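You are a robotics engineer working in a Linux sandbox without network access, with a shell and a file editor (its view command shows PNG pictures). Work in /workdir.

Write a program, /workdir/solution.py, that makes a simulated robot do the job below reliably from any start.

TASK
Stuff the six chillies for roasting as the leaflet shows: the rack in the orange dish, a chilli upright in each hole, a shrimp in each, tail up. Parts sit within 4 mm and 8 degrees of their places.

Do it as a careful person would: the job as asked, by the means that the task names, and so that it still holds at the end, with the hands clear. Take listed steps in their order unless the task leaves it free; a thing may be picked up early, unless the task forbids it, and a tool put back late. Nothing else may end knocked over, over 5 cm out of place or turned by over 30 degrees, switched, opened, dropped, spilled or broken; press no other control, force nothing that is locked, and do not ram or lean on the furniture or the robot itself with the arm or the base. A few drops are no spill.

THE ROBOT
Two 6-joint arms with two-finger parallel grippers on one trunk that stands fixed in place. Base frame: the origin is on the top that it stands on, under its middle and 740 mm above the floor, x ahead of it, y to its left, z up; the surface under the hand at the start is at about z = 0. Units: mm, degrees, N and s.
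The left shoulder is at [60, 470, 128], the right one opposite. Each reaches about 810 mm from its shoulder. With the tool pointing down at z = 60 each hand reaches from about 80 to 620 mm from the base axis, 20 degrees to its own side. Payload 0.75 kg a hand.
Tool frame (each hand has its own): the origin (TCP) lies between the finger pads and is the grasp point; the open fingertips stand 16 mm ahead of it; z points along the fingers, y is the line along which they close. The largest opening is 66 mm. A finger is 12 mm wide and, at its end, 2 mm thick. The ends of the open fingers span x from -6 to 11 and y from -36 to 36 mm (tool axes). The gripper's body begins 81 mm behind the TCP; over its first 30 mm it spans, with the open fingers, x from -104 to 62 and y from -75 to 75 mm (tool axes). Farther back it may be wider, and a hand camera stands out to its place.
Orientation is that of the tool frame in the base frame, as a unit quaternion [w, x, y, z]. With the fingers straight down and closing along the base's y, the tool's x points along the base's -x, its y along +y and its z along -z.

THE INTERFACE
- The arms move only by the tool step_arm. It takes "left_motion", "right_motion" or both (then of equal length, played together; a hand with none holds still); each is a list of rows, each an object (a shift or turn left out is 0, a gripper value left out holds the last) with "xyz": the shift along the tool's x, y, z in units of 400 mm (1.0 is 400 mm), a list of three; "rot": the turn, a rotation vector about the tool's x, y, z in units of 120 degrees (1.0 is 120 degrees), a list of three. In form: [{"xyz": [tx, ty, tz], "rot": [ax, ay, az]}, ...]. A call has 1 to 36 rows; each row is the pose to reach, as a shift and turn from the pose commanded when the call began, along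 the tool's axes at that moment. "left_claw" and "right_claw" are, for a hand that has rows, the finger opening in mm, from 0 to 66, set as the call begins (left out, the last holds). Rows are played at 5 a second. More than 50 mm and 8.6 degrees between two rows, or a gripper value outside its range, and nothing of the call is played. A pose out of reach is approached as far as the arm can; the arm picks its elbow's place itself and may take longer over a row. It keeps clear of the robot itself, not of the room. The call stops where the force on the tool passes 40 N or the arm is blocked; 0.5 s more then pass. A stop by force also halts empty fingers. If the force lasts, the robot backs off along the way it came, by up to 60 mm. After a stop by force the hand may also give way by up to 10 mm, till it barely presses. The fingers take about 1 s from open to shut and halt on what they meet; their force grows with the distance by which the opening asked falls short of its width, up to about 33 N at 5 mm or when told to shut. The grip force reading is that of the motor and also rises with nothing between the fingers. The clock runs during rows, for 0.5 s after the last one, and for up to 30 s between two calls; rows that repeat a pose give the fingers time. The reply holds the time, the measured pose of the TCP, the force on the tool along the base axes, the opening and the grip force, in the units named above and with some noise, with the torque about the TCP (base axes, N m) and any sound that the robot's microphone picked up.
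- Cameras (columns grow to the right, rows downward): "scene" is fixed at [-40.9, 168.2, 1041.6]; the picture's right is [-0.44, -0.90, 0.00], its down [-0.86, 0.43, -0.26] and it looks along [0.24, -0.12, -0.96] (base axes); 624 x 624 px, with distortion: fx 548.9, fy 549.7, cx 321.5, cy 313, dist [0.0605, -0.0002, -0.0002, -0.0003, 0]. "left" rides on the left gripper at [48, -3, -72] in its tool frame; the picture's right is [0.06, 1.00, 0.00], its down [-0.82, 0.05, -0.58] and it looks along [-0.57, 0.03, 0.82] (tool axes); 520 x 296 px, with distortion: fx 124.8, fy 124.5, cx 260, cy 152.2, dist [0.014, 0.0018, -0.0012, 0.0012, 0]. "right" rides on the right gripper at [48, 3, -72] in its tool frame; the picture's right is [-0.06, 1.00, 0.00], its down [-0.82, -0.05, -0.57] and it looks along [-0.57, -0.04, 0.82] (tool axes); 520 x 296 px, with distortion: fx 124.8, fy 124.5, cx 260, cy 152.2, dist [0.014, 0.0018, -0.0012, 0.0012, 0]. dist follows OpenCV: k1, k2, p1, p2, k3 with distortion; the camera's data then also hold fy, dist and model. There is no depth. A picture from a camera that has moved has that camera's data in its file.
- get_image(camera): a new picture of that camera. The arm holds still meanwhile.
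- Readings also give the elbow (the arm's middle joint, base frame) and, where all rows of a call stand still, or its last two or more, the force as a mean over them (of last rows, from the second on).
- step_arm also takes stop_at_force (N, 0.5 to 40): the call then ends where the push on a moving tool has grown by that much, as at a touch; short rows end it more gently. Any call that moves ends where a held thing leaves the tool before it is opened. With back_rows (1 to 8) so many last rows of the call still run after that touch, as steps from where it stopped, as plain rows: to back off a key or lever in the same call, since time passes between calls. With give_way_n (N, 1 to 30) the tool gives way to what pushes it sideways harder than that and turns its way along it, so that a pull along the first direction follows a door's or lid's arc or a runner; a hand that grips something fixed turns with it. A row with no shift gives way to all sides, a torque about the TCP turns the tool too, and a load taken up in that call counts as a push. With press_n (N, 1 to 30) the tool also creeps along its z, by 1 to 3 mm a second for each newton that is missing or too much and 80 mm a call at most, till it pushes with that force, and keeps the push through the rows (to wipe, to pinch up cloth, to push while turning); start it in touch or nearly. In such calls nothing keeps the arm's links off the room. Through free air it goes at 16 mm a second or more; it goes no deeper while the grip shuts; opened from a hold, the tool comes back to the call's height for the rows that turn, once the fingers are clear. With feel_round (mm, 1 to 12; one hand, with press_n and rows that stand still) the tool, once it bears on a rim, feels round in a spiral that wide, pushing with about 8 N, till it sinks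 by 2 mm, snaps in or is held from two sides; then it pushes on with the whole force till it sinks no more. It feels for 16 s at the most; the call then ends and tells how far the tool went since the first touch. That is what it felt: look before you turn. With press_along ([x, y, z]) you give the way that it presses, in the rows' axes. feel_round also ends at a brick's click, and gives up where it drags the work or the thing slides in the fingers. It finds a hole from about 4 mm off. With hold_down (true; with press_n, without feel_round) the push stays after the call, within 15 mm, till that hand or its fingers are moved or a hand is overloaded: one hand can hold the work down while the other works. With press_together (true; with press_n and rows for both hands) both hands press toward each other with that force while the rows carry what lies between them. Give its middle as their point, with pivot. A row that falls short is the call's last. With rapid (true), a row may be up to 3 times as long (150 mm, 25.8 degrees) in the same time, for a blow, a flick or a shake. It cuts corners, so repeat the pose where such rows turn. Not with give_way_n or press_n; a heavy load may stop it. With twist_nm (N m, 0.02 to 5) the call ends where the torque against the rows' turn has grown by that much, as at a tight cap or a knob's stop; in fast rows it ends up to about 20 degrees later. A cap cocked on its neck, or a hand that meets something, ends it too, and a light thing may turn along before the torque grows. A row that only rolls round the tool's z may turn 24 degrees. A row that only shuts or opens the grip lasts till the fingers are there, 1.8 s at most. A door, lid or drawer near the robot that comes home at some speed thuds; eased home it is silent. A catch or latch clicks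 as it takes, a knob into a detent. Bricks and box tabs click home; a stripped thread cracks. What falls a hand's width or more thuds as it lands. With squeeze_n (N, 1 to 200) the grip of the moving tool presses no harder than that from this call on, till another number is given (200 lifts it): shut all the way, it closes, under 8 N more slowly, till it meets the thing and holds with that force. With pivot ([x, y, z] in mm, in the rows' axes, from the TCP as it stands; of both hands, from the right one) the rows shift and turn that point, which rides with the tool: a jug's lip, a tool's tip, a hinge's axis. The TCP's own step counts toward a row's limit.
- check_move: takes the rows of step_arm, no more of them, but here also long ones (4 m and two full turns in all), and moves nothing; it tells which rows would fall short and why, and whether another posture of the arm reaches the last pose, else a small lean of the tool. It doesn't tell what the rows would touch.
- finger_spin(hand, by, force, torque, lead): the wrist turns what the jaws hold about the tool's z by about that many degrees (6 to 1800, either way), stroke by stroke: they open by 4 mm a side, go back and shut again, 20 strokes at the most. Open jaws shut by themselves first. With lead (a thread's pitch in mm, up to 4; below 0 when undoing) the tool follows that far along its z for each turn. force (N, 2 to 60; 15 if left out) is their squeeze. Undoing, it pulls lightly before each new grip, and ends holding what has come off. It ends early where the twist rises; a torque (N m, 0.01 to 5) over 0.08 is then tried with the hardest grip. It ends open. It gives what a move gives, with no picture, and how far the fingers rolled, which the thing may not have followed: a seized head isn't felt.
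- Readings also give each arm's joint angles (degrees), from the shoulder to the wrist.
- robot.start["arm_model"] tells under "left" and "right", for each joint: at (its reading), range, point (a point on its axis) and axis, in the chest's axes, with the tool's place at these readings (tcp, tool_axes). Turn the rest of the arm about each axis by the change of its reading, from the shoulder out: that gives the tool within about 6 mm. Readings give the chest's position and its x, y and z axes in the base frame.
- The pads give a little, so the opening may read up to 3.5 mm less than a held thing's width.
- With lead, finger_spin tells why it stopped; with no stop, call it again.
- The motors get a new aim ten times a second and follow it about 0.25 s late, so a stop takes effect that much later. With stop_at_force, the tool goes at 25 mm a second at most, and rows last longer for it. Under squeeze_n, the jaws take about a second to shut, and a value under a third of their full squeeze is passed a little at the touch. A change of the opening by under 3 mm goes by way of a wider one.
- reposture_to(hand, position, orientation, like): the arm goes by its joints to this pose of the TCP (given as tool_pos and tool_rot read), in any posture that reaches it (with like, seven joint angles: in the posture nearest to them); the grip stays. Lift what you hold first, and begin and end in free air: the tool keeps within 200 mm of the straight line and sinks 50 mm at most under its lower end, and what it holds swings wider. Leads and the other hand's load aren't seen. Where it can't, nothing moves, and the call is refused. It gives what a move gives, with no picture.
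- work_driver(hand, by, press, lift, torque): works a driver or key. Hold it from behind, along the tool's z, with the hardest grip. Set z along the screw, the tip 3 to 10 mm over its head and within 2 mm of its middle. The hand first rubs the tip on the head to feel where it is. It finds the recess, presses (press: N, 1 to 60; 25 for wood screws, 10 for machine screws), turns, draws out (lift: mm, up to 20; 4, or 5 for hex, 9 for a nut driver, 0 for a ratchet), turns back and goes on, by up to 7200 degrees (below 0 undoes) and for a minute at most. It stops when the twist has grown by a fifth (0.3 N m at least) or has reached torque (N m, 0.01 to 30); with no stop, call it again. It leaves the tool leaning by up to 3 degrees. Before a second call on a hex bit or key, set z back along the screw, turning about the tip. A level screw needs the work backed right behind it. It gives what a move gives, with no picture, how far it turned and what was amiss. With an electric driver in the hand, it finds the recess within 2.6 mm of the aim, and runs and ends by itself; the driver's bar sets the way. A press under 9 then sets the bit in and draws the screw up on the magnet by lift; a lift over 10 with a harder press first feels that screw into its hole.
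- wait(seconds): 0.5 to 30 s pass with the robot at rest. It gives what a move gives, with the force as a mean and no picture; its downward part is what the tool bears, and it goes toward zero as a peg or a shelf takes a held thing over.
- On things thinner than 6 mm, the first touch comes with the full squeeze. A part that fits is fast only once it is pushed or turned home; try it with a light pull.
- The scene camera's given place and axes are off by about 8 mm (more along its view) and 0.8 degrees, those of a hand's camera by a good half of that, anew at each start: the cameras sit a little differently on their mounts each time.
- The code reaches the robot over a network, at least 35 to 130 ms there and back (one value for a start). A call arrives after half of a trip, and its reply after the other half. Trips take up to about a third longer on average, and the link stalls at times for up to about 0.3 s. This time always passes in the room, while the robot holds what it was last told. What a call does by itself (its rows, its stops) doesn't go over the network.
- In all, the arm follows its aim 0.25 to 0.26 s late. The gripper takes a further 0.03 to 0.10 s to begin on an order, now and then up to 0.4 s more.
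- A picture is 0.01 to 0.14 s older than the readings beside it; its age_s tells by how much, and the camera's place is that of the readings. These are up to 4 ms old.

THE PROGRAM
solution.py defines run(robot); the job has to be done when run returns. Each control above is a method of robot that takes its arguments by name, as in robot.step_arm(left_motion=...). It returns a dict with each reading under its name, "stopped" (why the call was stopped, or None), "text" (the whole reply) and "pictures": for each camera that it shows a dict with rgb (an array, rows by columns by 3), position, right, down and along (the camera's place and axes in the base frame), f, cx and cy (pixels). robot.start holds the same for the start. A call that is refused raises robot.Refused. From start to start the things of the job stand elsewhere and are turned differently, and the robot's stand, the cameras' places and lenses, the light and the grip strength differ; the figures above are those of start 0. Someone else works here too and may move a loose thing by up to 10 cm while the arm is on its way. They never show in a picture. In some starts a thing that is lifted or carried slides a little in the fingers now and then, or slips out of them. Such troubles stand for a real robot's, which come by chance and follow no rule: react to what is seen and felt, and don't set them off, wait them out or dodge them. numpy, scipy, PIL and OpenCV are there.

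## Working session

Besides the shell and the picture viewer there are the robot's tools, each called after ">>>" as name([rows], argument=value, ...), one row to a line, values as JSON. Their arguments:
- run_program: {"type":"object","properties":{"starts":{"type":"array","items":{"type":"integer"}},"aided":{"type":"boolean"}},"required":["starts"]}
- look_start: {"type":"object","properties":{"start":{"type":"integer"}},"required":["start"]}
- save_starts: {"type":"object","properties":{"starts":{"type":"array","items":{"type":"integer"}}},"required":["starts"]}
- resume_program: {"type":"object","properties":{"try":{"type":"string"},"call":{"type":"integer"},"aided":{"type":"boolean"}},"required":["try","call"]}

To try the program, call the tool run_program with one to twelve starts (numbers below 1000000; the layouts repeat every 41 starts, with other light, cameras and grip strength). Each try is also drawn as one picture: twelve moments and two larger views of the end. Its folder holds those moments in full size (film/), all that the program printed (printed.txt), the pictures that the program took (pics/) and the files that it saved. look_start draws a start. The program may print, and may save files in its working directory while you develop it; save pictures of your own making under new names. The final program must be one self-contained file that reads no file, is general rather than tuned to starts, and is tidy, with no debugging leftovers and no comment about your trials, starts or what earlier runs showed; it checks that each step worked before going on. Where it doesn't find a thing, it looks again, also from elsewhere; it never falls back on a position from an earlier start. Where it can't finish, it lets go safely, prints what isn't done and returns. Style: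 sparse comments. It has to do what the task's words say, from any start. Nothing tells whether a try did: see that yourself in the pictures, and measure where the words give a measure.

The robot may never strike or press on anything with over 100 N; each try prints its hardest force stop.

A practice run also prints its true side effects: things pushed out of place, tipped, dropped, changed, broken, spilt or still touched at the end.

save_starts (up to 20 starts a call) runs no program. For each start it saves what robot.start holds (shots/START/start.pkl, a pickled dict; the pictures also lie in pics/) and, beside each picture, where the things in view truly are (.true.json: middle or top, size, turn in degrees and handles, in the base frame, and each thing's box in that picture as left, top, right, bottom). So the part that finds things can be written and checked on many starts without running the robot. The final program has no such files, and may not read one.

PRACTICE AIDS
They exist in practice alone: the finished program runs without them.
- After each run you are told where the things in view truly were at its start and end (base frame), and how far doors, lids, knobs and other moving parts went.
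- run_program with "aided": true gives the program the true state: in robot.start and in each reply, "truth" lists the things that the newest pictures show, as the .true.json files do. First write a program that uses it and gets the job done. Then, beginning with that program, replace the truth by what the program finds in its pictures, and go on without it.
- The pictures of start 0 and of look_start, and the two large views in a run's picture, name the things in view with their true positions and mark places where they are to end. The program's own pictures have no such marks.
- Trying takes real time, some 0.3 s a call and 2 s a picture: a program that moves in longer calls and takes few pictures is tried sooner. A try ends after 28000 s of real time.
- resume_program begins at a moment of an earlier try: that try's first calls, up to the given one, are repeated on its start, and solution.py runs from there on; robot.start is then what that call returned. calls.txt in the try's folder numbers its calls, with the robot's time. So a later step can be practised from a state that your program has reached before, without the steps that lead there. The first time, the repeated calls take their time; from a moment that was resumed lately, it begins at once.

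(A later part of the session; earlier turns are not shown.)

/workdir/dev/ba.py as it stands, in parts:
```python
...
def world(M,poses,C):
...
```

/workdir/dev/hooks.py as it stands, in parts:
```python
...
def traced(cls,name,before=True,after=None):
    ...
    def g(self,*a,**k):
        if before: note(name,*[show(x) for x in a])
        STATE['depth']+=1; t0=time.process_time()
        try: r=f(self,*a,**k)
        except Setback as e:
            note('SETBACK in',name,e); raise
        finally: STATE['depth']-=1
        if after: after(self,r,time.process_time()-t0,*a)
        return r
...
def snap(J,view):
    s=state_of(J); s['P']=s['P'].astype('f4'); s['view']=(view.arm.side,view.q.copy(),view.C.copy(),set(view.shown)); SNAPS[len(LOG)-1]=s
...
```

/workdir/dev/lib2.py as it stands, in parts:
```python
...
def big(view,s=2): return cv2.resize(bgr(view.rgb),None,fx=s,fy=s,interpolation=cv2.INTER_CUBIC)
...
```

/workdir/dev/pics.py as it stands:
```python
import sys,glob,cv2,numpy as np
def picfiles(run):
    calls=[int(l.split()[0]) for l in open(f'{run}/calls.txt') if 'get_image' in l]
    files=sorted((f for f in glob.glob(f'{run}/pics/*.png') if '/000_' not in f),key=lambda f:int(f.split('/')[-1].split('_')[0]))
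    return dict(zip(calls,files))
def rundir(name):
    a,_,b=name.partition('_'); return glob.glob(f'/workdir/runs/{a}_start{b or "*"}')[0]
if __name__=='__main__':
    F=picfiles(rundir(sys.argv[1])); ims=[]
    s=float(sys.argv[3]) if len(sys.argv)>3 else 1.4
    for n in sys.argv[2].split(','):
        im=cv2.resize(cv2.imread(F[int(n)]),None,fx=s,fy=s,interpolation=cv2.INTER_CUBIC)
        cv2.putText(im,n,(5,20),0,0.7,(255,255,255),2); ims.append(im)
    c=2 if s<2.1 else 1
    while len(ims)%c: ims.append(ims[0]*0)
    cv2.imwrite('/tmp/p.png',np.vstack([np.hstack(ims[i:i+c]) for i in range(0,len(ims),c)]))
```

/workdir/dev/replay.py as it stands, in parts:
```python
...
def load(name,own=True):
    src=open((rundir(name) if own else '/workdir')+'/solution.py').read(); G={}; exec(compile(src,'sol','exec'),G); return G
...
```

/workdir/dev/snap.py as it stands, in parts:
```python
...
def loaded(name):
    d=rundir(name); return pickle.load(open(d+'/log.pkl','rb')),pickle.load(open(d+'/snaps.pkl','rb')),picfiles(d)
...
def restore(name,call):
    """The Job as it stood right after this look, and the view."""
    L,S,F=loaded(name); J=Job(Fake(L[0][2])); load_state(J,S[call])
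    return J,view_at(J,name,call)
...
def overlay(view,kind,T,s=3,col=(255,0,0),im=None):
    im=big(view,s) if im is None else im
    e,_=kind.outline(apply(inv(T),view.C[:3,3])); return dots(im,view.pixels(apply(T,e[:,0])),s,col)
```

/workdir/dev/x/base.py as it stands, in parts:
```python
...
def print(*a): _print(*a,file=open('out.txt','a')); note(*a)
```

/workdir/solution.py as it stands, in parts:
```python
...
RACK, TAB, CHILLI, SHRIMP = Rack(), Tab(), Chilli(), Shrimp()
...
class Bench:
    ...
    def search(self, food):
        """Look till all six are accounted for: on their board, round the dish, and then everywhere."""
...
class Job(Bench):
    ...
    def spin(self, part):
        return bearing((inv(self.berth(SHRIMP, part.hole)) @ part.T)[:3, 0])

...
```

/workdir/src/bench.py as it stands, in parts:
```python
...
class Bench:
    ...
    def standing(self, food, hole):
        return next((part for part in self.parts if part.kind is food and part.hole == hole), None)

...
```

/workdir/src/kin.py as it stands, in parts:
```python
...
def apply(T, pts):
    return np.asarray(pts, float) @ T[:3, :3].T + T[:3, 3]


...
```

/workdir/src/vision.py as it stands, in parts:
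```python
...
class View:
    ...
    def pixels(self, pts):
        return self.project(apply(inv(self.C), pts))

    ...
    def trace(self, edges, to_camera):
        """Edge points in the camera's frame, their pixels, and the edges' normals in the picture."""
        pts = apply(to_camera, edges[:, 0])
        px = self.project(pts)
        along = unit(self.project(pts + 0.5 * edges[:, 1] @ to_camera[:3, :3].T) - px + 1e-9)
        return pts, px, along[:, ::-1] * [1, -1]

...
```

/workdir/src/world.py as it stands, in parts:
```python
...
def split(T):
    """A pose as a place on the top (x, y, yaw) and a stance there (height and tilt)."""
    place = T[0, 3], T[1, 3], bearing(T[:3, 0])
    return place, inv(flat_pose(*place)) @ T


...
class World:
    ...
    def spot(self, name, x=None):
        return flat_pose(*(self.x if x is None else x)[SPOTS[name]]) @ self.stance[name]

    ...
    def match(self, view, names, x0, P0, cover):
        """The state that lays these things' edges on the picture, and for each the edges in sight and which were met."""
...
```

```bash
cd /workdir && cat > dev/events.py <<'EOF'
import sys,pickle,re,numpy as np
sys.path.insert(0,'/workdir/dev')
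from pics import rundir
HX=[(hx,hy) for hy in(29,-29) for hx in(-57,0,57)]
def states(name):
    L=pickle.load(open(rundir(name)+'/log.pkl','rb')); rack=None; out=[]
    for i,(n,k,d) in enumerate(L):
        T=d.get('truth') or []; s={}
        r=[t for t in T if t['name']=='chilli rack']
        if r: rack=r[0]; s['rack']=(*rack['centre'],rack['yaw'],rack['tilt'])
        out.append(s)
        if rack is None or abs(rack['centre'][2]-39)>1: continue
        a=np.radians(rack['yaw']); X=np.array([np.cos(a),np.sin(a)]); X*=np.sign(-X[1]); Y=np.array([-X[1],X[0]])
        for t in T:
            c=np.array(t['centre']); p=c[:2]-rack['centre'][:2]; x,y=p@X,p@Y
            if t['name'][0] in 'hw' and abs(x)<95 and abs(y)<75 and 30<c[2]<85 and t['tilt']<30:
                if t['name'][0]=='h': h=int(np.argmin([np.hypot(x-hx,y-hy) for hx,hy in HX])); s['c',h]=(t['tilt'],)
                else:
                    w=np.radians(t['yaw']); q=p-22*np.array([np.cos(w),np.sin(w)]); h=int(np.argmin([np.hypot(q@X-hx,q@Y-hy) for hx,hy in HX]))
                    s['s',h]=(t['tilt'],round((1 if h<3 else -1)*y-47,1),c[2])
    return L,out
def phases(name):
    ph={}; hole=None; k=0; top=''
    for line in open(rundir(name)+'/trace.txt'):
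        m=re.match(r'\s*(\d+)\s+\d+s\s+(\S+)\s*(\S*)',line)
        if not m: continue
        i,w=int(m[1]),m[2]
        if w in('nestle','nudge_rack','fetch','inspect','deliver','straighten','lift_out','seat_rack'): top=w+(m[3] if w in('nestle','inspect') else ''); k=0
        if w in('reach','grip','travel','look'): k+=w=='reach'; ph.setdefault(i,f'{top}.{w}{k if w=="reach" else m[3] if w=="grip" else ""}')
    return ph
if __name__=='__main__':
  from collections import Counter
  C=Counter()
  for name in sys.argv[1:]:
    L,S=states(name); ph=phases(name); keys=sorted(ph); last={}; print(name)
    for i,s in enumerate(S):
        p=ph[next((k for k in keys if k>=i),keys[-1])]
        for h in range(6):
            if ('s',h) in s:
                cur=s['s',h]; b=last.get(h)
                if b and not p.startswith(f'nestle{h}') and b[1][1]<2.5 and b[1][1]>-6 and cur[1]-b[1][1]>1.5:
                    tag=re.sub(r'^(nestle|inspect)\d',r'\1',p) if i-b[0]==1 else 'unseen'; C[tag]+=1
                    if len(sys.argv)==2: print(i,p,'hole',h,b[1],'->',cur,'gap',i-b[0],S[i-1].get('rack'),s.get('rack'))
                last[h]=(i,cur)
  print(C.most_common())
EOF
python3 dev/events.py 027_6; python3 dev/events.py 027_4 027_8 027_10 027_11 027_13 027_6 | tail -1
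```

```text
027_6
247 inspect0.grip66 hole 0 (15, np.float64(0.9), np.float64(70.0)) -> (12, np.float64(3.9), np.float64(69.0)) gap 1 (266.0, 114.0, 39.0, -91.0, 0) (266.0, 114.0, 39.0, -91.0, 0)
268 deliver.grip28 hole 1 (0, np.float64(1.0), np.float64(83.0)) -> (13, np.float64(2.9), np.float64(71.0)) gap 1 (266.0, 114.0, 39.0, -91.0, 0) (266.0, 114.0, 39.0, -91.0, 0)
289 deliver.reach3 hole 2 (2, np.float64(-1.0), np.float64(83.0)) -> (2, np.float64(2.0), np.float64(81.0)) gap 1 (266.0, 114.0, 39.0, -91.0, 0) (266.0, 114.0, 39.0, -91.0, 0)
291 deliver.grip28 hole 2 (2, np.float64(-0.0), np.float64(84.0)) -> (13, np.float64(2.9), np.float64(71.0)) gap 1 (266.0, 114.0, 39.0, -91.0, 0) (266.0, 114.0, 39.0, -91.0, 0)
463 nudge_rack.reach3 hole 5 (4, np.float64(1.0), np.float64(71.0)) -> (7, np.float64(3.1), np.float64(70.0)) gap 1 (267.0, 113.0, 40.0, -90.0, 1) (267.0, 115.0, 39.0, -91.0, 0)
465 nudge_rack.reach3 hole 5 (8, np.float64(2.1), np.float64(69.0)) -> (7, np.float64(4.1), np.float64(69.0)) gap 1 (266.0, 115.0, 39.0, -91.0, 0) (267.0, 115.0, 39.0, -91.0, 0)
593 inspect2.grip66 hole 2 (5, np.float64(2.2), np.float64(70.0)) -> (7, np.float64(6.1), np.float64(68.0)) gap 1 (265.0, 116.0, 39.0, -92.0, 0) (265.0, 116.0, 39.0, -92.0, 0)
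676 nestle3.reach6 hole 0 (5, np.float64(-0.9), np.float64(71.0)) -> (4, np.float64(5.1), np.float64(69.0)) gap 1 (265.0, 116.0, 39.0, -92.0, 0) (265.0, 116.0, 39.0, -92.0, 0)
676 nestle3.reach6 hole 1 (5, np.float64(-1.0), np.float64(72.0)) -> (1, np.float64(4.0), np.float64(70.0)) gap 1 (265.0, 116.0, 39.0, -92.0, 0) (265.0, 116.0, 39.0, -92.0, 0)
860 nestle2.reach3 hole 1 (2, np.float64(1.1), np.float64(71.0)) -> (4, np.float64(5.1), np.float64(69.0)) gap 1 (266.0, 116.0, 39.0, -92.0, 0) (266.0, 115.0, 39.0, -92.0, 0)
913 nestle4.reach6 hole 2 (4, np.float64(-1.0), np.float64(71.0)) -> (7, np.float64(6.0), np.float64(68.0)) gap 1 (266.0, 115.0, 39.0, -92.0, 0) (266.0, 115.0, 39.0, -92.0, 0)
999 nestle1.reach6 hole 4 (3, np.float64(-1.0), np.float64(71.0)) -> (7, np.float64(5.0), np.float64(68.0)) gap 1 (266.0, 115.0, 39.0, -92.0, 0) (265.0, 116.0, 39.0, -92.0, 0)
1068 nestle2.reach3 hole 0 (1, np.float64(2.0), np.float64(70.0)) -> (1, np.float64(4.0), np.float64(70.0)) gap 1 (266.0, 115.0, 39.0, -92.0, 0) (266.0, 115.0, 39.0, -92.0, 0)
1223 nestle0.reach6 hole 5 (2, np.float64(2.0), np.float64(71.0)) -> (1, np.float64(4.0), np.float64(70.0)) gap 1 (267.0, 115.0, 39.0, -92.0, 0) (266.0, 115.0, 39.0, -91.0, 0)
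1307 nestle2.reach3 hole 1 (3, np.float64(-0.0), np.float64(71.0)) -> (5, np.float64(6.0), np.float64(69.0)) gap 1 (266.0, 115.0, 39.0, -91.0, 0) (266.0, 115.0, 39.0, -91.0, 0)
1411 nestle0.reach6 hole 4 (3, np.float64(-0.0), np.float64(71.0)) -> (4, np.float64(6.0), np.float64(69.0)) gap 1 (266.0, 115.0, 39.0, -91.0, 0) (266.0, 115.0, 39.0, -91.0, 0)
1503 nestle3.reach6 hole 1 (2, np.float64(-0.0), np.float64(71.0)) -> (7, np.float64(6.0), np.float64(68.0)) gap 1 (265.0, 115.0, 39.0, -91.0, 0) (265.0, 115.0, 39.0, -91.0, 0)
1524 nestle5.reach5 hole 0 (3, np.float64(1.0), np.float64(71.0)) -> (1, np.float64(4.0), np.float64(70.0)) gap 1 (265.0, 115.0, 39.0, -91.0, 0) (266.0, 115.0, 39.0, -91.0, 0)
1524 nestle5.reach5 hole 2 (2, np.float64(1.0), np.float64(71.0)) -> (8, np.float64(6.0), np.float64(68.0)) gap 1 (265.0, 115.0, 39.0, -91.0, 0) (266.0, 115.0, 39.0, -91.0, 0)
1638 nestle1.reach3 hole 0 (4, np.float64(-0.0), np.float64(71.0)) -> (2, np.float64(2.0), np.float64(71.0)) gap 1 (266.0, 115.0, 39.0, -91.0, 0) (266.0, 115.0, 39.0, -91.0, 0)
1642 nestle1.reach5 hole 3 (6, np.float64(-0.0), np.float64(70.0)) -> (7, np.float64(2.0), np.float64(70.0)) gap 1 (266.0, 115.0, 39.0, -91.0, 0) (266.0, 115.0, 39.0, -91.0, 0)
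1642 nestle1.reach5 hole 5 (6, np.float64(-3.0), np.float64(72.0)) -> (5, np.float64(-1.0), np.float64(72.0)) gap 1 (266.0, 115.0, 39.0, -91.0, 0) (266.0, 115.0, 39.0, -91.0, 0)
1643 nestle1.reach5 hole 3 (7, np.float64(2.0), np.float64(70.0)) -> (11, np.float64(6.0), np.float64(67.0)) gap 1 (266.0, 115.0, 39.0, -91.0, 0) (264.0, 116.0, 39.0, -91.0, 0)
1643 nestle1.reach5 hole 5 (5, np.float64(-1.0), np.float64(72.0)) -> (9, np.float64(6.0), np.float64(67.0)) gap 1 (266.0, 115.0, 39.0, -91.0, 0) (264.0, 116.0, 39.0, -91.0, 0)
1665 nestle2.reach3 hole 1 (2, np.float64(1.1), np.float64(71.0)) -> (1, np.float64(3.1), np.float64(70.0)) gap 1 (264.0, 116.0, 39.0, -91.0, 0) (264.0, 116.0, 39.0, -91.0, 0)
1734 nestle4.reach5 hole 0 (6, np.float64(-2.0), np.float64(72.0)) -> (4, np.float64(-0.0), np.float64(71.0)) gap 1 (264.0, 116.0, 39.0, -91.0, 0) (264.0, 116.0, 39.0, -91.0, 0)
1735 nestle4.reach6 hole 0 (4, np.float64(-0.0), np.float64(71.0)) -> (7, np.float64(6.0), np.float64(68.0)) gap 1 (264.0, 116.0, 39.0, -91.0, 0) (265.0, 116.0, 39.0, -91.0, 0)
[('nestle.reach6', 8), ('nestle.reach5', 7), ('nestle.reach3', 5), ('inspect.grip66', 2), ('deliver.grip28', 2), ('nudge_rack.reach3', 2), ('deliver.reach3', 1)]
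[('nestle.reach5', 36), ('nestle.reach6', 21), ('nudge_rack.reach3', 18), ('nestle.grip0', 16), ('nestle.reach3', 12), ('inspect.grip66', 7), ('deliver.grip28', 5), ('nestle.reach7', 4), ('deliver.reach3', 4), ('nudge_rack.grip0', 3), ('deliver.grip30', 1), ('nestle.grip30', 1)]
```

```bash
cd /workdir && cat > dev/insp.py <<'EOF'
import sys,re,numpy as np
sys.path.insert(0,'/workdir/dev')
from pics import rundir
def rows(name):
    last=''
    for line in open(rundir(name)+'/trace.txt'):
        w=line.split()
        if len(w)>3 and w[2]=='nestle': last=w[3]
        m=re.search(r'^\s*(\d+).*#insp (\d) (\S+)\s+C t(\d+) z\d+ \| S t(\d+) spin(\S+) out(\S+) sd(\S+) z(\d+) \|\| C\[(.*?)\] S\[(.*?)\] c\[(.*?)\] r(\S+) h\[(.*?)\]',line)
        if m:
            f=lambda s:np.array(s.split(),float)
            yield dict(name=name,i=int(m[1]),hole=int(m[2]),fresh=last==m[2],ct=int(m[4]),st=int(m[5]),spin=float(m[6]),out=float(m[7]),sd=float(m[8]),z=int(m[9]),C=f(m[10]),S=f(m[11]),c=f(m[12]),r=float(m[13]),h=f(m[14]))
            last=''
EOF
python3 - <<'EOF'
import sys; sys.path.insert(0,'/workdir/dev'); sys.path.insert(0,'/workdir')
from insp import *
import solution as s
sh=s.SHRIMP.shape; w=sh.radii**2*sh.stretch[:,1]; print('com',(sh.centres*w[:,None]).sum(0)/w.sum(),'vol',np.pi*w.sum()*92/33, 'DECK',s.DECK)
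R=[r for n in '4 6 8 10 11 13'.split() for r in rows('027_'+n) if abs(r['spin'])<8]
print(len(R))
F=[r for r in R if r['st']<=3 and r['ct']<=3]
for r in sorted(F,key=lambda r:r['out']): print(r['name'],r['i'],r['hole'],'new' if r['fresh'] else 'old','C',r['ct'],'S',r['st'],'out',r['out'],'z',r['z'],'| C',r['C'][1],'S',r['S'][1],'r',r['r'],'h',r['h'][0])
EOF
grep -n "^HOLES\|^DECK\|^BOARD\|HOLE\b" src/*.py | head; sed -n 1,22p src/world.py
```

```text
com [ 4.6  0.  32.8] vol 13150.233544073495 DECK 42.1
548
027_13 2166 3 new C 3 S 3 out -0.8 z 71 | C -2.1 S -3.5 r -1.4 h 1.3
027_13 727 2 new C 3 S 3 out -0.3 z 71 | C -3.3 S -1.8 r 1.5 h 0.4
027_11 1160 5 new C 3 S 3 out 0.2 z 71 | C -3.5 S -3.1 r 0.4 h 0.7
027_4 1753 4 new C 3 S 3 out 0.3 z 71 | C -3.5 S -3.1 r 0.5 h 1.5
027_13 748 3 new C 3 S 3 out 0.4 z 71 | C -3.6 S -4.0 r -0.4 h 1.9
027_10 478 0 new C 3 S 3 out 0.6 z 71 | C -3.6 S -3.9 r -0.3 h 0.9
027_4 1832 5 new C 3 S 3 out 0.9 z 71 | C -3.3 S -3.6 r -0.3 h 2.6
027_6 1367 4 new C 3 S 3 out 1.0 z 71 | C -3.5 S -3.9 r -0.4 h 2.4
027_6 1393 4 old C 3 S 3 out 1.0 z 71 | C -3.5 S -3.9 r -0.4 h 2.5
027_6 1657 1 new C 3 S 2 out 1.0 z 71 | C -2.3 S -4.3 r -1.9 h 1.4
027_11 1313 1 new C 3 S 3 out 1.0 z 71 | C -3.2 S -4.6 r -1.4 h 1.4
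027_11 2060 0 new C 3 S 3 out 1.0 z 71 | C -2.9 S -4.2 r -1.3 h 1.5
027_6 748 3 old C 3 S 3 out 1.1 z 71 | C -3.3 S -3.5 r -0.2 h 2.2
027_6 851 1 new C 3 S 3 out 1.1 z 71 | C -2.6 S -3.1 r -0.5 h 0.8
027_10 579 2 new C 2 S 2 out 1.2 z 71 | C -2.2 S -2.0 r 0.2 h 1.7
027_4 1615 1 new C 3 S 3 out 1.3 z 71 | C -3.0 S -3.8 r -0.8 h 0.8
027_10 1809 2 old C 1 S 1 out 1.5 z 70 | C -0.2 S 1.4 r 1.5 h 0.9
027_10 1792 5 new C 3 S 3 out 1.8 z 71 | C -3.1 S -2.9 r 0.2 h 1.9
027_10 1821 5 old C 3 S 3 out 1.8 z 71 | C -3.1 S -2.8 r 0.3 h 2.3
027_6 1008 1 new C 2 S 1 out 1.9 z 70 | C -0.7 S -1.5 r -0.7 h 1.1
027_6 778 0 new C 2 S 2 out 2.1 z 71 | C -1.3 S -2.1 r -0.8 h 2.1
027_4 972 5 new C 3 S 1 out 2.5 z 70 | C -3.1 S -2.9 r 0.2 h 3.3
027_4 1957 0 new C 3 S 0 out 2.5 z 70 | C -2.9 S -0.1 r 2.8 h 2.0
027_8 903 0 new C 3 S 1 out 2.5 z 70 | C -2.6 S 0.3 r 2.9 h 1.6
027_8 929 0 new C 3 S 3 out 2.5 z 70 | C -1.9 S -0.0 r 1.9 h 2.1
027_8 1337 4 new C 3 S 0 out 2.6 z 70 | C -2.9 S -1.1 r 1.8 h 2.5
027_10 1108 4 new C 1 S 1 out 2.8 z 70 | C -1.4 S 0.8 r 2.2 h 2.0
027_8 1396 5 new C 3 S 2 out 2.9 z 70 | C -2.1 S 1.1 r 3.2 h 0.6
027_6 1723 2 new C 2 S 1 out 3.0 z 70 | C -0.3 S 1.3 r 1.5 h 1.9
027_11 1008 1 new C 2 S 0 out 3.0 z 70 | C -1.7 S 0.3 r 2.1 h 2.5
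027_10 1729 4 new C 2 S 3 out 3.2 z 70 | C -1.2 S 4.2 r 5.3 h 0.4
027_11 1136 4 new C 2 S 0 out 3.2 z 70 | C -2.2 S 2.3 r 4.5 h 0.9
027_11 1338 2 new C 2 S 1 out 3.2 z 70 | C -1.5 S 1.6 r 3.1 h 1.5
027_13 1074 1 new C 3 S 2 out 3.2 z 70 | C -1.3 S -1.1 r 0.2 h 0.9
027_8 527 0 new C 3 S 2 out 3.3 z 70 | C -2.3 S 1.1 r 3.4 h 0.9
027_8 1480 0 new C 2 S 1 out 3.3 z 70 | C -1.0 S 0.3 r 1.3 h 2.7
027_4 1224 2 new C 2 S 2 out 3.4 z 70 | C -1.7 S 3.1 r 4.8 h 1.1
027_8 558 0 new C 2 S 1 out 3.5 z 70 | C -0.9 S 1.3 r 2.3 h 1.0
027_8 1072 3 new C 2 S 2 out 3.5 z 70 | C -1.2 S 3.5 r 4.7 h 0.4
027_13 1285 4 new C 1 S 3 out 3.6 z 69 | C -0.7 S 1.5 r 2.2 h 2.9
027_4 829 3 new C 2 S 2 out 3.7 z 70 | C -1.8 S 1.1 r 2.9 h 2.0
027_4 1810 5 new C 1 S 2 out 3.7 z 70 | C -1.3 S -0.6 r 0.7 h 3.5
027_6 1083 2 new C 2 S 2 out 3.9 z 70 | C -0.5 S 2.4 r 2.9 h 1.9
027_4 892 4 new C 0 S 1 out 4.0 z 70 | C 0.4 S 0.4 r 0.0 h 3.4
027_10 1609 0 new C 1 S 2 out 4.3 z 70 | C -0.6 S 1.2 r 1.8 h 1.1
027_4 1933 0 new C 0 S 3 out 4.5 z 69 | C 1.6 S 2.2 r 0.6 h 3.2
027_10 1805 1 old C 0 S 3 out 4.6 z 69 | C 1.3 S 3.1 r 1.8 h 0.6
027_4 1914 0 new C 1 S 3 out 4.7 z 69 | C 1.8 S 2.9 r 1.1 h 2.8
027_13 1398 0 new C 0 S 3 out 4.7 z 69 | C 1.2 S 4.0 r 2.8 h 2.1
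027_6 1572 0 old C 0 S 3 out 5.0 z 69 | C 1.5 S 3.5 r 2.0 h 2.5
027_8 2175 3 old C 1 S 2 out 5.0 z 70 | C 0.4 S 3.2 r 2.8 h 1.0
027_4 2113 3 new C 0 S 3 out 5.1 z 69 | C 1.5 S 3.9 r 2.4 h 2.2
027_11 357 3 new C 0 S 3 out 5.1 z 69 | C 0.7 S 2.7 r 2.0 h 2.1
027_11 751 3 new C 0 S 3 out 5.1 z 69 | C 1.3 S 3.8 r 2.6 h 2.3
027_4 1018 4 old C 0 S 3 out 5.2 z 69 | C 0.6 S 1.6 r 0.9 h 3.3
027_11 1235 4 old C 0 S 3 out 5.2 z 69 | C 0.6 S 6.0 r 5.4 h 0.7
027_4 1168 2 new C 0 S 3 out 5.3 z 69 | C 1.5 S 4.0 r 2.5 h 2.1
027_4 2069 2 new C 0 S 3 out 5.3 z 69 | C 1.6 S 3.3 r 1.7 h 2.6
027_11 2158 1 new C 0 S 3 out 6.0 z 69 | C 1.4 S 5.0 r 3.6 h 1.2
src/world.py:5:DECK, BOARD = 42.1, 8.0
src/world.py:6:HOLES = np.array([[x, y, DECK] for y in (29.0, -29.0) for x in (-57.0, 0.0, 57.0)])


# ------------------------------------------------------------------- world

DECK, BOARD = 42.1, 8.0
HOLES = np.array([[x, y, DECK] for y in (29.0, -29.0) for x in (-57.0, 0.0, 57.0)])
HANDLE = np.vstack([segment([103, -30.3, 26], [113, -30.3, 26], 4), segment([114.4, -28, 26], [114.4, 28, 26]),
                    segment([113, 30.3, 26], [103, 30.3, 26], 4)])
EDGES = {"dish": np.vstack([rectangle(99.4, 67.6, 26.5, 12, skip=34), HANDLE, HANDLE * [-1, -1, 1], rectangle(98.6, 66.3, 3.7, 12, skip=40)]),
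         "rack": np.vstack([rectangle(93, 58.1, DECK, 4, skip=27)] + [circle(hole, 15.35) for hole in HOLES]),
         "chilli board": rectangle(125, 120, BOARD, 10, spacing=8),
         "shrimp board": rectangle(125, 120.1, BOARD, 12, spacing=8)}
BOXES = {"dish": [([-100, -68, 0], [100, 68, 26.5]), ([-115, -31, 20], [115, 31, 26.5])],
         "rack": [([-93, -58, 0], [93, 58, DECK]), ([-95, -22, 0], [-91, 22, 70]), ([91, -22, 0], [95, 22, 70])],
         "chilli board": [([-125, -120, 0], [125, 120, BOARD])],
         "shrimp board": [([-137, -120, 0], [137, 120, BOARD])]}
SILHOUETTES = ("dish", "chilli board")
SPOTS = {name: slice(42 + 3 * k, 45 + 3 * k) for k, name in enumerate(EDGES)}
ARMS = {"left": slice(0, 21), "right": slice(21, 42)}
JITTER = slice(-6, None)
```

```bash
cd /workdir && cat > dev/rackmove.py <<'EOF'
import sys,re,numpy as np
sys.path.insert(0,'/workdir/dev')
from events import *
from collections import defaultdict
def named(name):
    """phase per call inside nestle, by order of reaches after the closing grip"""
    ph={}; top=None
    for line in open(rundir(name)+'/trace.txt'):
        m=re.match(r'\s*(\d+)\s+\d+s\s+(\S+)\s*(\S*)',line)
        if not m: continue
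        i,w=int(m[1]),m[2]
        if w in('nestle','nudge_rack','fetch','inspect','deliver','straighten','lift_out','seat_rack'): top=w; k=0; hole=m[3]
        if w in('reach','grip','travel','look'): k+=w=='reach'; ph.setdefault(i,(f'{top}.{w}{k if w=="reach" else m[3] if w=="grip" else ""}',hole))
    return ph
if __name__=='__main__':
  A=defaultdict(list)
  for name in sys.argv[1:]:
    L,S=states(name); ph=named(name); keys=sorted(ph)
    for a,b in zip(keys,keys[1:]):
        if 'rack' in S[a] and 'rack' in S[b] and S[a]['rack'][2]==39:
            d=np.subtract(S[b]['rack'],S[a]['rack']); p,h=ph[b]
            s=(1 if int(h)<3 else -1) if h.isdigit() else 1
            A[p].append([s*d[0],d[1],d[3]])
  for p in sorted(A):
    v=np.array(A[p])
    if np.abs(v).sum()>0: print(f'{p:22s} n{len(v):4d} mean out {v[:,0].mean():5.2f} |x| {np.abs(v[:,0]).mean():.2f} |y| {np.abs(v[:,1]).mean():.2f} |yaw| {np.abs(v[:,2]).mean():.2f}  >=2mm: {(np.abs(v[:,:2]).max(1)>=2).sum()}')
EOF
python3 dev/rackmove.py 027_4 027_8 027_10 027_11 027_13 027_6
```

```text
Traceback (most recent call last):
  File "/workdir/dev/rackmove.py", line 18, in <module>
    L,S=states(name); ph=named(name); keys=sorted(ph)
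                         ~~~~~^^^^^^
  File "/workdir/dev/rackmove.py", line 13, in named
    if w in('reach','grip','travel','look'): k+=w=='reach'; ph.setdefault(i,(f'{top}.{w}{k if w=="reach" else m[3] if w=="grip" else ""}',hole))
                                             ^
UnboundLocalError: cannot access local variable 'k' where it is not associated with a value
```

```bash
cd /workdir && sed -i 's/ph={}; top=None$/ph={}; top=None; k=0; hole=""/' dev/rackmove.py && python3 dev/rackmove.py 027_4 027_8 027_10 027_11 027_13 027_6; sed -n '/^ 664.*nestle 3/,/^ 684/p' runs/027_start6/trace.txt | cut -c1-170 | grep -v "travel\|plan_\|regrip\|confirm" | head -24
```

```text
deliver.reach2         n  74 mean out  0.00 |x| 0.00 |y| 0.01 |yaw| 0.00  >=2mm: 0
deliver.reach3         n  73 mean out -0.04 |x| 0.04 |y| 0.05 |yaw| 0.04  >=2mm: 1
inspect.grip66         n 428 mean out -0.00 |x| 0.00 |y| 0.03 |yaw| 0.00  >=2mm: 2
nestle.grip0           n 360 mean out  0.04 |x| 0.06 |y| 0.07 |yaw| 0.01  >=2mm: 4
nestle.grip30          n 355 mean out  0.00 |x| 0.00 |y| 0.00 |yaw| 0.00  >=2mm: 0
nestle.reach3          n 357 mean out  0.02 |x| 0.03 |y| 0.02 |yaw| 0.01  >=2mm: 0
nestle.reach4          n 357 mean out  0.00 |x| 0.01 |y| 0.00 |yaw| 0.00  >=2mm: 0
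nestle.reach5          n 357 mean out -0.28 |x| 0.28 |y| 0.06 |yaw| 0.09  >=2mm: 23
nestle.reach6          n 356 mean out -0.11 |x| 0.12 |y| 0.04 |yaw| 0.03  >=2mm: 2
nestle.reach7          n 355 mean out  0.01 |x| 0.01 |y| 0.01 |yaw| 0.01  >=2mm: 0
nudge_rack.grip0       n  25 mean out -0.08 |x| 0.16 |y| 0.20 |yaw| 0.12  >=2mm: 0
nudge_rack.grip52      n  25 mean out  0.00 |x| 0.00 |y| 0.00 |yaw| 0.04  >=2mm: 0
nudge_rack.reach3      n  24 mean out -0.75 |x| 2.00 |y| 1.04 |yaw| 0.71  >=2mm: 18
nudge_rack.travel      n 136 mean out -0.01 |x| 0.01 |y| 0.00 |yaw| 0.00  >=2mm: 0
 664  1210s  nestle 3
 664  1210s    close_on left <shrimp 3 [219.2 171.6  67.8]> @[ 1.1  0.  60. ] _ _
 666  1213s     look left [232.4 174.  145.6] ch[ 5.9 -0.9 -0.5] ra[ 5.3 -0.8  0.1] sh[ 4.2 -0.7 -0.2]  0.0s
 667  1214s     grip 32 -> 31.4
 668  1216s     reach [232.2 173.7 117.8] miss [ 0.4 -0.4  1. ] F [-0.6 -0.4  1.1] o 31.4
 669  1217s     reach [232.2 173.7  97.8] miss [0.  0.6 0.7] F [-0.3 -0.4  0.7] o 31.4
 670  1220s     grip 0 15 -> 13.2
 671  1221s   reach [238.9 173.  101.4] miss [-0.   0.4  0. ] F [-1.3  1.5  0.1] o 13.2
 673  1223s   reach [245.1 173.  101.6] miss [-0.1 -0.3  0.3] F [-2.7  0.7 -0.3] o 13.2
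 675  1226s   reach [258.2 172.6  99.7] miss [ 0.  -0.2 -0.1] F [-1.1 -0.2  0. ] o 13.2
 676  1228s   reach [245.1 173.  100.6] miss [ 0.5  0.4 -0.2] F [ 1.2 -2.3 -0.2] o 13.2
 677  1229s   reach [245.1 173.   96.9] miss [0.2 0.4 0.4] F [-1.   2.3  4.8] o 13.2
 677  1229s   release left 3
 678  1232s    grip 30 -> 30.6
 678  1232s    withdraw left
 679  1234s  fill shrimp 3
 679  1234s    inspect 3
 680  1235s     grip 66 -> 65.9
 682  1240s     look left [249.3 193.4 160.4] ra[ 5.6 -0.9 -0. ] sh[ 4.2 -0.7 -0.2]  0.0s
 684  1244s     look left [234.9 174.  144.3] ch[ 6.  -0.9 -0.5] ra[ 5.8 -0.9 -0.1] sh[ 4.2 -0.7 -0.2]  0.0s
```

```bash
cd /workdir && f=runs/027_start8/trace.txt; n=$(grep -n "SETBACK in inspect" $f | head -1 | cut -d: -f1); sed -n "$((n-34)),$((n))p" $f | grep -v "travel\|confirm" | cut -c1-210; for s in 10 11 13; do echo == $s; grep -E "SETBACK in (inspect|regrip|seat_rack|deliver|fetch)" runs/027_start$s/trace.txt | sed -E 's/ +/ /g' | awk '{$2="";printf "%s;", $0}' | sed 's/SETBACK in //g; s/no way to grip the shrimp from above/NOGRIP/g' | cut -c1-900; echo; done
```

```text
 628  1167s   stands shrimp [339.8 -69.7  66.8] err [-0.2 -0.7 -0.2] tilt 7.9/10 yaw 7/9.0 posture [ 0.9  7.9 -2.6] [ 1.1 -0.6 -2.7]
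 628  1167s  crooked 1 shrimp True [ 0.9  7.9 -2.6] [ 1.1 -0.6 -2.7]
 628  1167s  nestle 1
 628  1167s   regrip <shrimp 1 [339.8 -69.7  66.8]> _
 628  1167s    plan_regrip Plan(-9,right,<shrimp 1 [339.8 -69.7  66.8]>) 0.9s
 628  1167s    close_on right <shrimp 1 [339.8 -69.7  66.8]> @[ 1.1  0.  60. ] _ _
 630  1172s     look right [326.3 -71.7 144.6] ra[ 5.6  1.6 -0.1]  0.0s
 631  1174s     grip 32 -> 31.6
 632  1176s     reach [327.3 -71.7 116.9] miss [-0.6 -0.5  0.1] F [0.6 0.5 1.2] o 31.6
 633  1177s     reach [327.3 -71.7  96.9] miss [-0.4 -0.3  0.9] F [0.  1.4 1. ] o 31.6
 634  1180s     grip 0 15 -> 13.6
 635  1182s   reach [327.6 -72.  101.9] miss [ 0.2 -0.6 -0.1] F [2.  3.6 0.2] o 13.6
 639  1186s   reach [318.1 -72.9 102.1] miss [ 0.7  0.  -0.3] F [ 1.8  3.7 -0.4] o 13.6
 643  1191s   reach [305.2 -75.2 100. ] miss [ 0.5 -0.5 -0. ] F [0.9 2.5 0.3] o 13.6
 645  1194s   reach [318.1 -72.9 101.1] miss [ 0.3  0.1 -0.6] F [-2.4 -2.7 -1. ] o 13.6
 646  1195s   reach [318.1 -72.9  97.4] miss [ 0.  -0.4 -0.6] F [0.4 0.4 0.8] o 13.6
 646  1195s   release right 1
 647  1197s    grip 30 -> 29.7
 647  1197s    withdraw right
 648  1198s  fill shrimp 1
 648  1198s    inspect 1
 649  1200s     grip 66 -> 65.7
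 651  1206s     look right [315.1 -73.4 145.3] ra[ 4.3  1.5 -0.3] sh  0.0s
 653  1210s     look right [327.  -92.4 160.1] ch[8.  0.3 0.3] ra[ 4.6  1.5 -0.3]  0.0s
 655  1214s     look right [334.3 -52.1 159.9] ra[ 4.6  1.5 -0.2]  0.0s
 657  1219s     look right [323.9 -74.1 163.1] ra[ 4.6  1.6 -0.2] DOUBT shrimp board 0.0s
 659  1227s     look right [311.6 -66.4 143.2] ra[ 4.8  1.5 -0.2] DOUBT shrimp board 0.0s
 659  1227s     SETBACK in inspect the shrimp doesn't stand in its place
== 10
173  inspect the rack isn't seen;173  inspect the rack isn't seen;356  regrip NOGRIP;356  regrip NOGRIP;356  regrip NOGRIP;356  regrip NOGRIP;356  regrip NOGRIP;356  regrip NOGRIP;356  regrip NOGRIP;356  regrip NOGRIP;356  regrip NOGRIP;356  regrip NOGRIP;607  regrip NOGRIP;607  regrip NOGRIP;607  regrip NOGRIP;607  regrip NOGRIP;607  regrip NOGRIP;607  regrip NOGRIP;730  inspect the rack isn't seen;730  inspect the rack isn't seen;758  inspect the rack isn't seen;758  inspect the rack isn't seen;786  inspect the rack isn't seen;786  inspect the rack isn't seen;1087  regrip the rack isn't where it was;

== 11
526  regrip the rack isn't where it was;526  seat_rack the rack isn't where it was;1503  regrip the fingers missed the shrimp;1515  regrip the fingers missed the shrimp;1524  regrip the fingers missed the shrimp;1953  inspect the rack isn't seen;1953  inspect the rack isn't seen;1963  regrip the rack isn't where it was;1965  regrip the rack isn't where it was;1975  regrip the rack isn't where it was;1975  seat_rack the rack isn't where it was;1985  regrip the rack isn't where it was;1985  seat_rack the rack isn't where it was;

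== 13
453  regrip NOGRIP;453  regrip NOGRIP;453  regrip NOGRIP;453  regrip NOGRIP;453  regrip NOGRIP;533  inspect the rack isn't seen;533  inspect the rack isn't seen;1705  regrip the rack isn't where it was;1707  regrip the rack isn't where it was;1709  regrip the rack isn't where it was;1786  inspect the rack isn't seen;1786  inspect the rack isn't seen;1816  inspect the rack isn't seen;1816  inspect the rack isn't seen;
```

```bash
cd /workdir && cat dev/snap.py dev/pics.py; grep -A4 "^ 659" runs/027_start8/trace.txt | grep "fits\|#insp" | cut -c1-400 | head -3;  f=runs/027_start8/trace.txt; n=$(grep -n "SETBACK in inspect" $f | head -1 | cut -d: -f1); sed -n "$((n+1)),\$p" $f | grep "fits\|review" | head -1 | cut -c1-900; grep "#insp 1" runs/027_start8/trace.txt | sed -n 3,8p | cut -c1-200; sed -n 130,232p src/world.py
```

```text
import os; os.environ['PARTS']='kin arm room vision shapes world food plan bench job'
exec(open('/workdir/dev/lib2.py').read()); cv2.setNumThreads(1)
from pics import picfiles,rundir
from functools import lru_cache
@lru_cache(4)
def loaded(name):
    d=rundir(name); return pickle.load(open(d+'/log.pkl','rb')),pickle.load(open(d+'/snaps.pkl','rb')),picfiles(d)
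_h=open('/workdir/dev/hooks.py').read(); exec(_h[_h.index('def load_state'):_h.index('def snap(')])
def restore(name,call):
    """The Job as it stood right after this look, and the view."""
    L,S,F=loaded(name); J=Job(Fake(L[0][2])); load_state(J,S[call])
    return J,view_at(J,name,call)
def view_at(J,name,call):
    L,S,F=loaded(name); side,q,C,shown=S[call]['view']; arm=next(a for a in J.arms if a.side==side)
    keep=arm.q,arm.opening; arm.q,arm.opening=S[call]['arms'][J.arms.index(arm)][:2]
    v=View(arm,dict(L[call][2]['pictures'][side],rgb=cv2.imread(F[call])[...,::-1])); v.C,v.shown=C,shown; arm.q,arm.opening=keep
    J.views[arm]=v
    return v
def overlay(view,kind,T,s=3,col=(255,0,0),im=None):
    im=big(view,s) if im is None else im
    e,_=kind.outline(apply(inv(T),view.C[:3,3])); return dots(im,view.pixels(apply(T,e[:,0])),s,col)
import sys,glob,cv2,numpy as np
def picfiles(run):
    calls=[int(l.split()[0]) for l in open(f'{run}/calls.txt') if 'get_image' in l]
    files=sorted((f for f in glob.glob(f'{run}/pics/*.png') if '/000_' not in f),key=lambda f:int(f.split('/')[-1].split('_')[0]))
    return dict(zip(calls,files))
def rundir(name):
    a,_,b=name.partition('_'); return glob.glob(f'/workdir/runs/{a}_start{b or "*"}')[0]
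if __name__=='__main__':
    F=picfiles(rundir(sys.argv[1])); ims=[]
    s=float(sys.argv[3]) if len(sys.argv)>3 else 1.4
    for n in sys.argv[2].split(','):
        im=cv2.resize(cv2.imread(F[int(n)]),None,fx=s,fy=s,interpolation=cv2.INTER_CUBIC)
        cv2.putText(im,n,(5,20),0,0.7,(255,255,255),2); ims.append(im)
    c=2 if s<2.1 else 1
    while len(ims)%c: ims.append(ims[0]*0)
    cv2.imwrite('/tmp/p.png',np.vstack([np.hstack(ims[i:i+c]) for i in range(0,len(ims),c)]))
 661  1234s     review shrimp 5 n82,q0.33,4mm,3d n80,q0.39,3mm,2d n79,q0.44,3mm,2d n86,q0.47,8mm,4d n86,q0.49,1mm,1d n85,q0.48,1mm,1d n82,q0.29,6mm,8d n84,q0.43,2mm,4d n87,q0.48,3mm,3d n91,q0.63,3mm,9d n92,q0.61,1mm,1d n93,q0.60,1mm,1d n91,q0.63,3mm,4d n92,q0.61,1mm,1d n94,q0.63,1mm,1d n90,q0.61,3mm,10d n91,q0.60,1mm,1d n92,q0.63,1mm,1d n94,q0.39,2mm,11d n92,q0.45,1mm,3d n92,q0.47,1mm,1d n92,q0.27,1mm,8d n94,q0.34,2mm,3d n91,q0.45,2mm,2d n90,q0.38,2mm,4d n91,q0.44,2mm,2d n90,q0.42,2mm,2d n98,q0.39,5mm,18d n98,q0.40,1mm,2d n98,q0.40,0mm,0d n74,q0.59,3mm,8d n74,q0.61,1mm,1d n74,q0.61,1mm,1d n74,q0.62,5mm,10d n74,q0.63,1mm,1d n74,q0.64,1mm,1d n124,q0.33,4mm,3d n123,q0.39,2mm,2d n121,q0.40,2mm,1d n129,q0.36,8mm,4d n129,q0.38,2mm,1d n129,q0.43,2mm,2d n138,q0.64,3mm,12d n138,q0.62,1mm,1d n139,q0.63,0mm,0d n138,q0.62,2mm,7d n139,q0.61,1mm,1d n139,q0.63,0mm,0d n139,q0.62,2mm,4d n139,q0.61,1mm,1d
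 484   912s  #insp 1 R1,1,0  C t5 z40 | S t10 spin2 out6.1 sd-0.9 z67 || C[0.9 3.4] S[ -7.1 -16.    3.9] c[1.2 3.1 0.4] r-19.3 h[ 9.7 -1.9 -2.4] aim [0. 0.]
 607  1128s   #insp 1 R2,0,0  C t3 z40 | S t11 spin-16 out4.0 sd4.8 z68 || C[1.5 2. ] S[ -7.5   9.2 -13.9] c[-0.9 -4.9 -1.2] r7.0 h[-6.9 -3.7  1.9] aim [0. 0.]
 628  1167s   #insp 1 R2,-1,-1  C t3 z40 | S t10 spin-1 out6.9 sd-0.6 z67 || C[0.6 4.3] S[ 0.9  7.9 -2.6] c[ 1.1 -0.6 -2.7] r3.6 h[-4.5  0.9 -0.2] aim [0. 0.]
 853  1590s  #insp 1 R2,-1,-1  C t4 z40 | S t11 spin0 out6.8 sd0.3 z66 || C[1.1 5.5] aim [-0.6  0. ]
1179  2166s  #insp 1 R0,-1,0  C t2 z40 | S t11 spin-1 out6.0 sd0.1 z67 || C[0.6 4. ] aim [-0.6  0. ]
1433  2631s  #insp 1 R2,0,1  C t5 z40 | S t16 spin-1 out6.4 sd-0.9 z65 || C[-0.6  5.8] aim [-0.6  0. ]
        return found

    def in_sight(self, view, name, C, x, cover):
        T, edges = self.spot(name, x), EDGES[name]
        pts, px, _ = view.trace(edges, inv(C) @ T)
        distance = np.linalg.norm(pts, axis=1)
        ok = view.clear(px, 4) & (pts[:, 2] > 0.4 * distance) & (C[2, 3] - T[2, 3] - edges[:, 0, 2] > 0.3 * distance)
        if name in SILHOUETTES:
            outside = ((apply(inv(T), C[:3, 3]) - edges[:, 0]) * np.cross(edges[:, 1], UP)).sum(1) > 10
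            ok &= outside == (edges[:, 0, 2] < 5)
        if ok.any():
            ok[ok] = ~cover(name).hides(C[:3, 3], apply(T, edges[ok, 0]))
        return edges[ok]

    def match(self, view, names, x0, P0, cover):
        """The state that lays these things' edges on the picture, and for each the edges in sight and which were met."""
        x, P = x0.copy(), P0
        C, J = self.camera(view, x)
        parts = {name: self.in_sight(view, name, C, x, cover) for name in names}
        parts = {name: edges for name, edges in parts.items() if len(edges) >= 12}
        if not parts:
            return x, P, {}
        traces = {name: view.trace(edges, inv(C) @ self.spot(name, x)) for name, edges in parts.items()}
        links = {name: self.relative(name, C, J, x) for name in parts}
        rows = np.vstack([view.slopes(traces[name][0], traces[name][2]) @ links[name] for name in parts])
        doubt = np.sqrt(np.percentile(((rows @ P) * rows).sum(1), 80))
        if doubt > 1.5:
            values, vectors = np.linalg.eigh(P)
            root = vectors * np.sqrt(np.maximum(values, 0))
            basis = root @ np.linalg.svd(rows @ root, full_matrices=False)[2][:9].T

            def score(Z):
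                return sum(view.edge_strength(view.project(untwisted(pts[::2], Z @ (links[name] @ basis).T)), normal[::2]).sum(1)
                           for name, (pts, _, normal) in traces.items())

            x = x + basis @ best_of_draws(score, 1.3 * np.eye(9))
        for reach in (4, 4, 3, 2, 2):
            C, J = self.camera(view, x)
            rows, misses, weights, tally = [], [], [], {}
            for name, edges in parts.items():
                pts, px, normal = view.trace(edges, inv(C) @ self.spot(name, x))
                offset, contrast = find_edges(view.redness if name == "dish" else view.soft, px, normal, reach)
                clear = view.clear(px)
                good = clear & (contrast > 0.07)
                rows.append(view.slopes(pts, normal) @ self.relative(name, C, J, x))
                misses.append(offset)
                weights.append(good / (1 + (4 * offset / reach) ** 2))
                tally[name] = edges[clear], (good & (np.abs(offset) < 0.8))[clear]
            x, P = self.solve(x0, P0, x, np.vstack(rows), np.concatenate(misses), np.concatenate(weights))
        return x, P, tally

    def prior(self):
        x, P = self.x.copy(), self.P.copy()
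        x[JITTER], P[JITTER], P[:, JITTER] = 0, 0, 0
        P[JITTER, JITTER] = np.diag([0.05, 0.05, 0.05, 0.3, 0.3, 0.3]) ** 2
        return x, P

    def absorb(self, view, cover):
        """Learn from a picture. Gives the things that it shows where they were thought, and those that it misses there."""
        names, missed = sorted(self.known), set()
        while True:
            x, P, tally = self.match(view, names, *self.prior(), cover)
            share = {name: (met.sum() + 2) / (len(met) + 4) for name, (_, met) in tally.items()}
            worst = min(share, key=share.get, default=None)
            if worst is None or share[worst] > 0.5:
                break
            names.remove(worst)
            if len(tally[worst][1]) > 40:
                missed.add(worst)
        if tally:
            own = ARMS[view.arm.side]
            P[own, own] += np.diag(np.r_[ERROR_SPREAD[:15] * 0.01, np.zeros(6)] ** 2)
            self.keep(x, P)
        view.C = self.camera(view, x)[0]
        return {name for name, (edges, met) in tally.items() if sides_met(edges, met) >= 2}, missed

    def admit(self, view, name, guesses, cover):
        """Try these places for a thing and keep the one whose edges the picture bears out best."""
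        spot, best = SPOTS[name], None
        for guess in guesses:
            x, P = self.prior()
            x[spot], P[spot], P[:, spot] = guess, 0, 0
            C, J = self.camera(view, x)
            pts, _, normal = view.trace(EDGES[name], inv(C) @ self.spot(name, x))
            rows = view.slopes(pts, normal) @ self.relative(name, C, J, x)
            link = np.eye(len(x))
            link[spot] = -np.linalg.lstsq(rows[:, spot], rows, rcond=None)[0]
            link[spot, spot] = 0
            P = link @ P @ link.T
            P[spot, spot] += np.diag([5, 5, 3.0]) ** 2
            x, P, tally = self.match(view, [name], x, P, cover)
            if tally:
                edges, met = tally[name]
                merit = met.sum() * met.mean()
                if met.sum() >= 28 and met.mean() > 0.68 and sides_met(edges, met) >= 3 and (best is None or merit > best[0]):
                    best = (merit, x, P)
        if best is not None:
            self.keep(*best[1:])
            self.known.add(name)
            view.C = self.camera(view, self.x)[0]
        return best is not None

    def put_into(self, name, other, T):
```

```bash
cd /workdir && export OMP_NUM_THREADS=1 && grep -n "look" runs/027_start8/trace.txt | awk '$2>=620 && $2<=660' | cut -c1-100 | head -3; python3 - <<'EOF'
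exec(open('/workdir/dev/snap.py').read())
name='027_8'; L,S,F=loaded(name)
ims=[]
for c in [k for k in S if 624<=k<=628]+[651,653]:
    J,v=restore(name,c); J2,_=restore(name,630)
    p=J2.standing(SHRIMP,1); T=J.world.spot('rack')@p.local
    im=big(v,4) if c>630 else overlay(v,SHRIMP,T,4)
    u=v.pixels(apply(T,[[10,0,35]]))[0]*4; x,y=int(np.clip(u[0]-330,0,2080-660)),int(np.clip(u[1]-260,0,1184-520))
    ims.append(np.array(im)[y:y+520,x:x+660])
im=np.vstack([np.hstack(ims[:2]),np.hstack(ims[2:4])]); cv2.imwrite('/tmp/p.png',im[...,::-1])
EOF
```

```text
956: 626  1163s     look right [313.5 -72.4 144.9] ra[ 5.2  1.7 -0.1] sh  0.0s
958: 628  1167s     look right [327.  -92.3 160.6] ch[8.  0.3 0.3] ra[ 5.4  1.7 -0.1]  0.0s
969: 630  1172s     look right [326.3 -71.7 144.6] ra[ 5.6  1.6 -0.1]  0.0s
```

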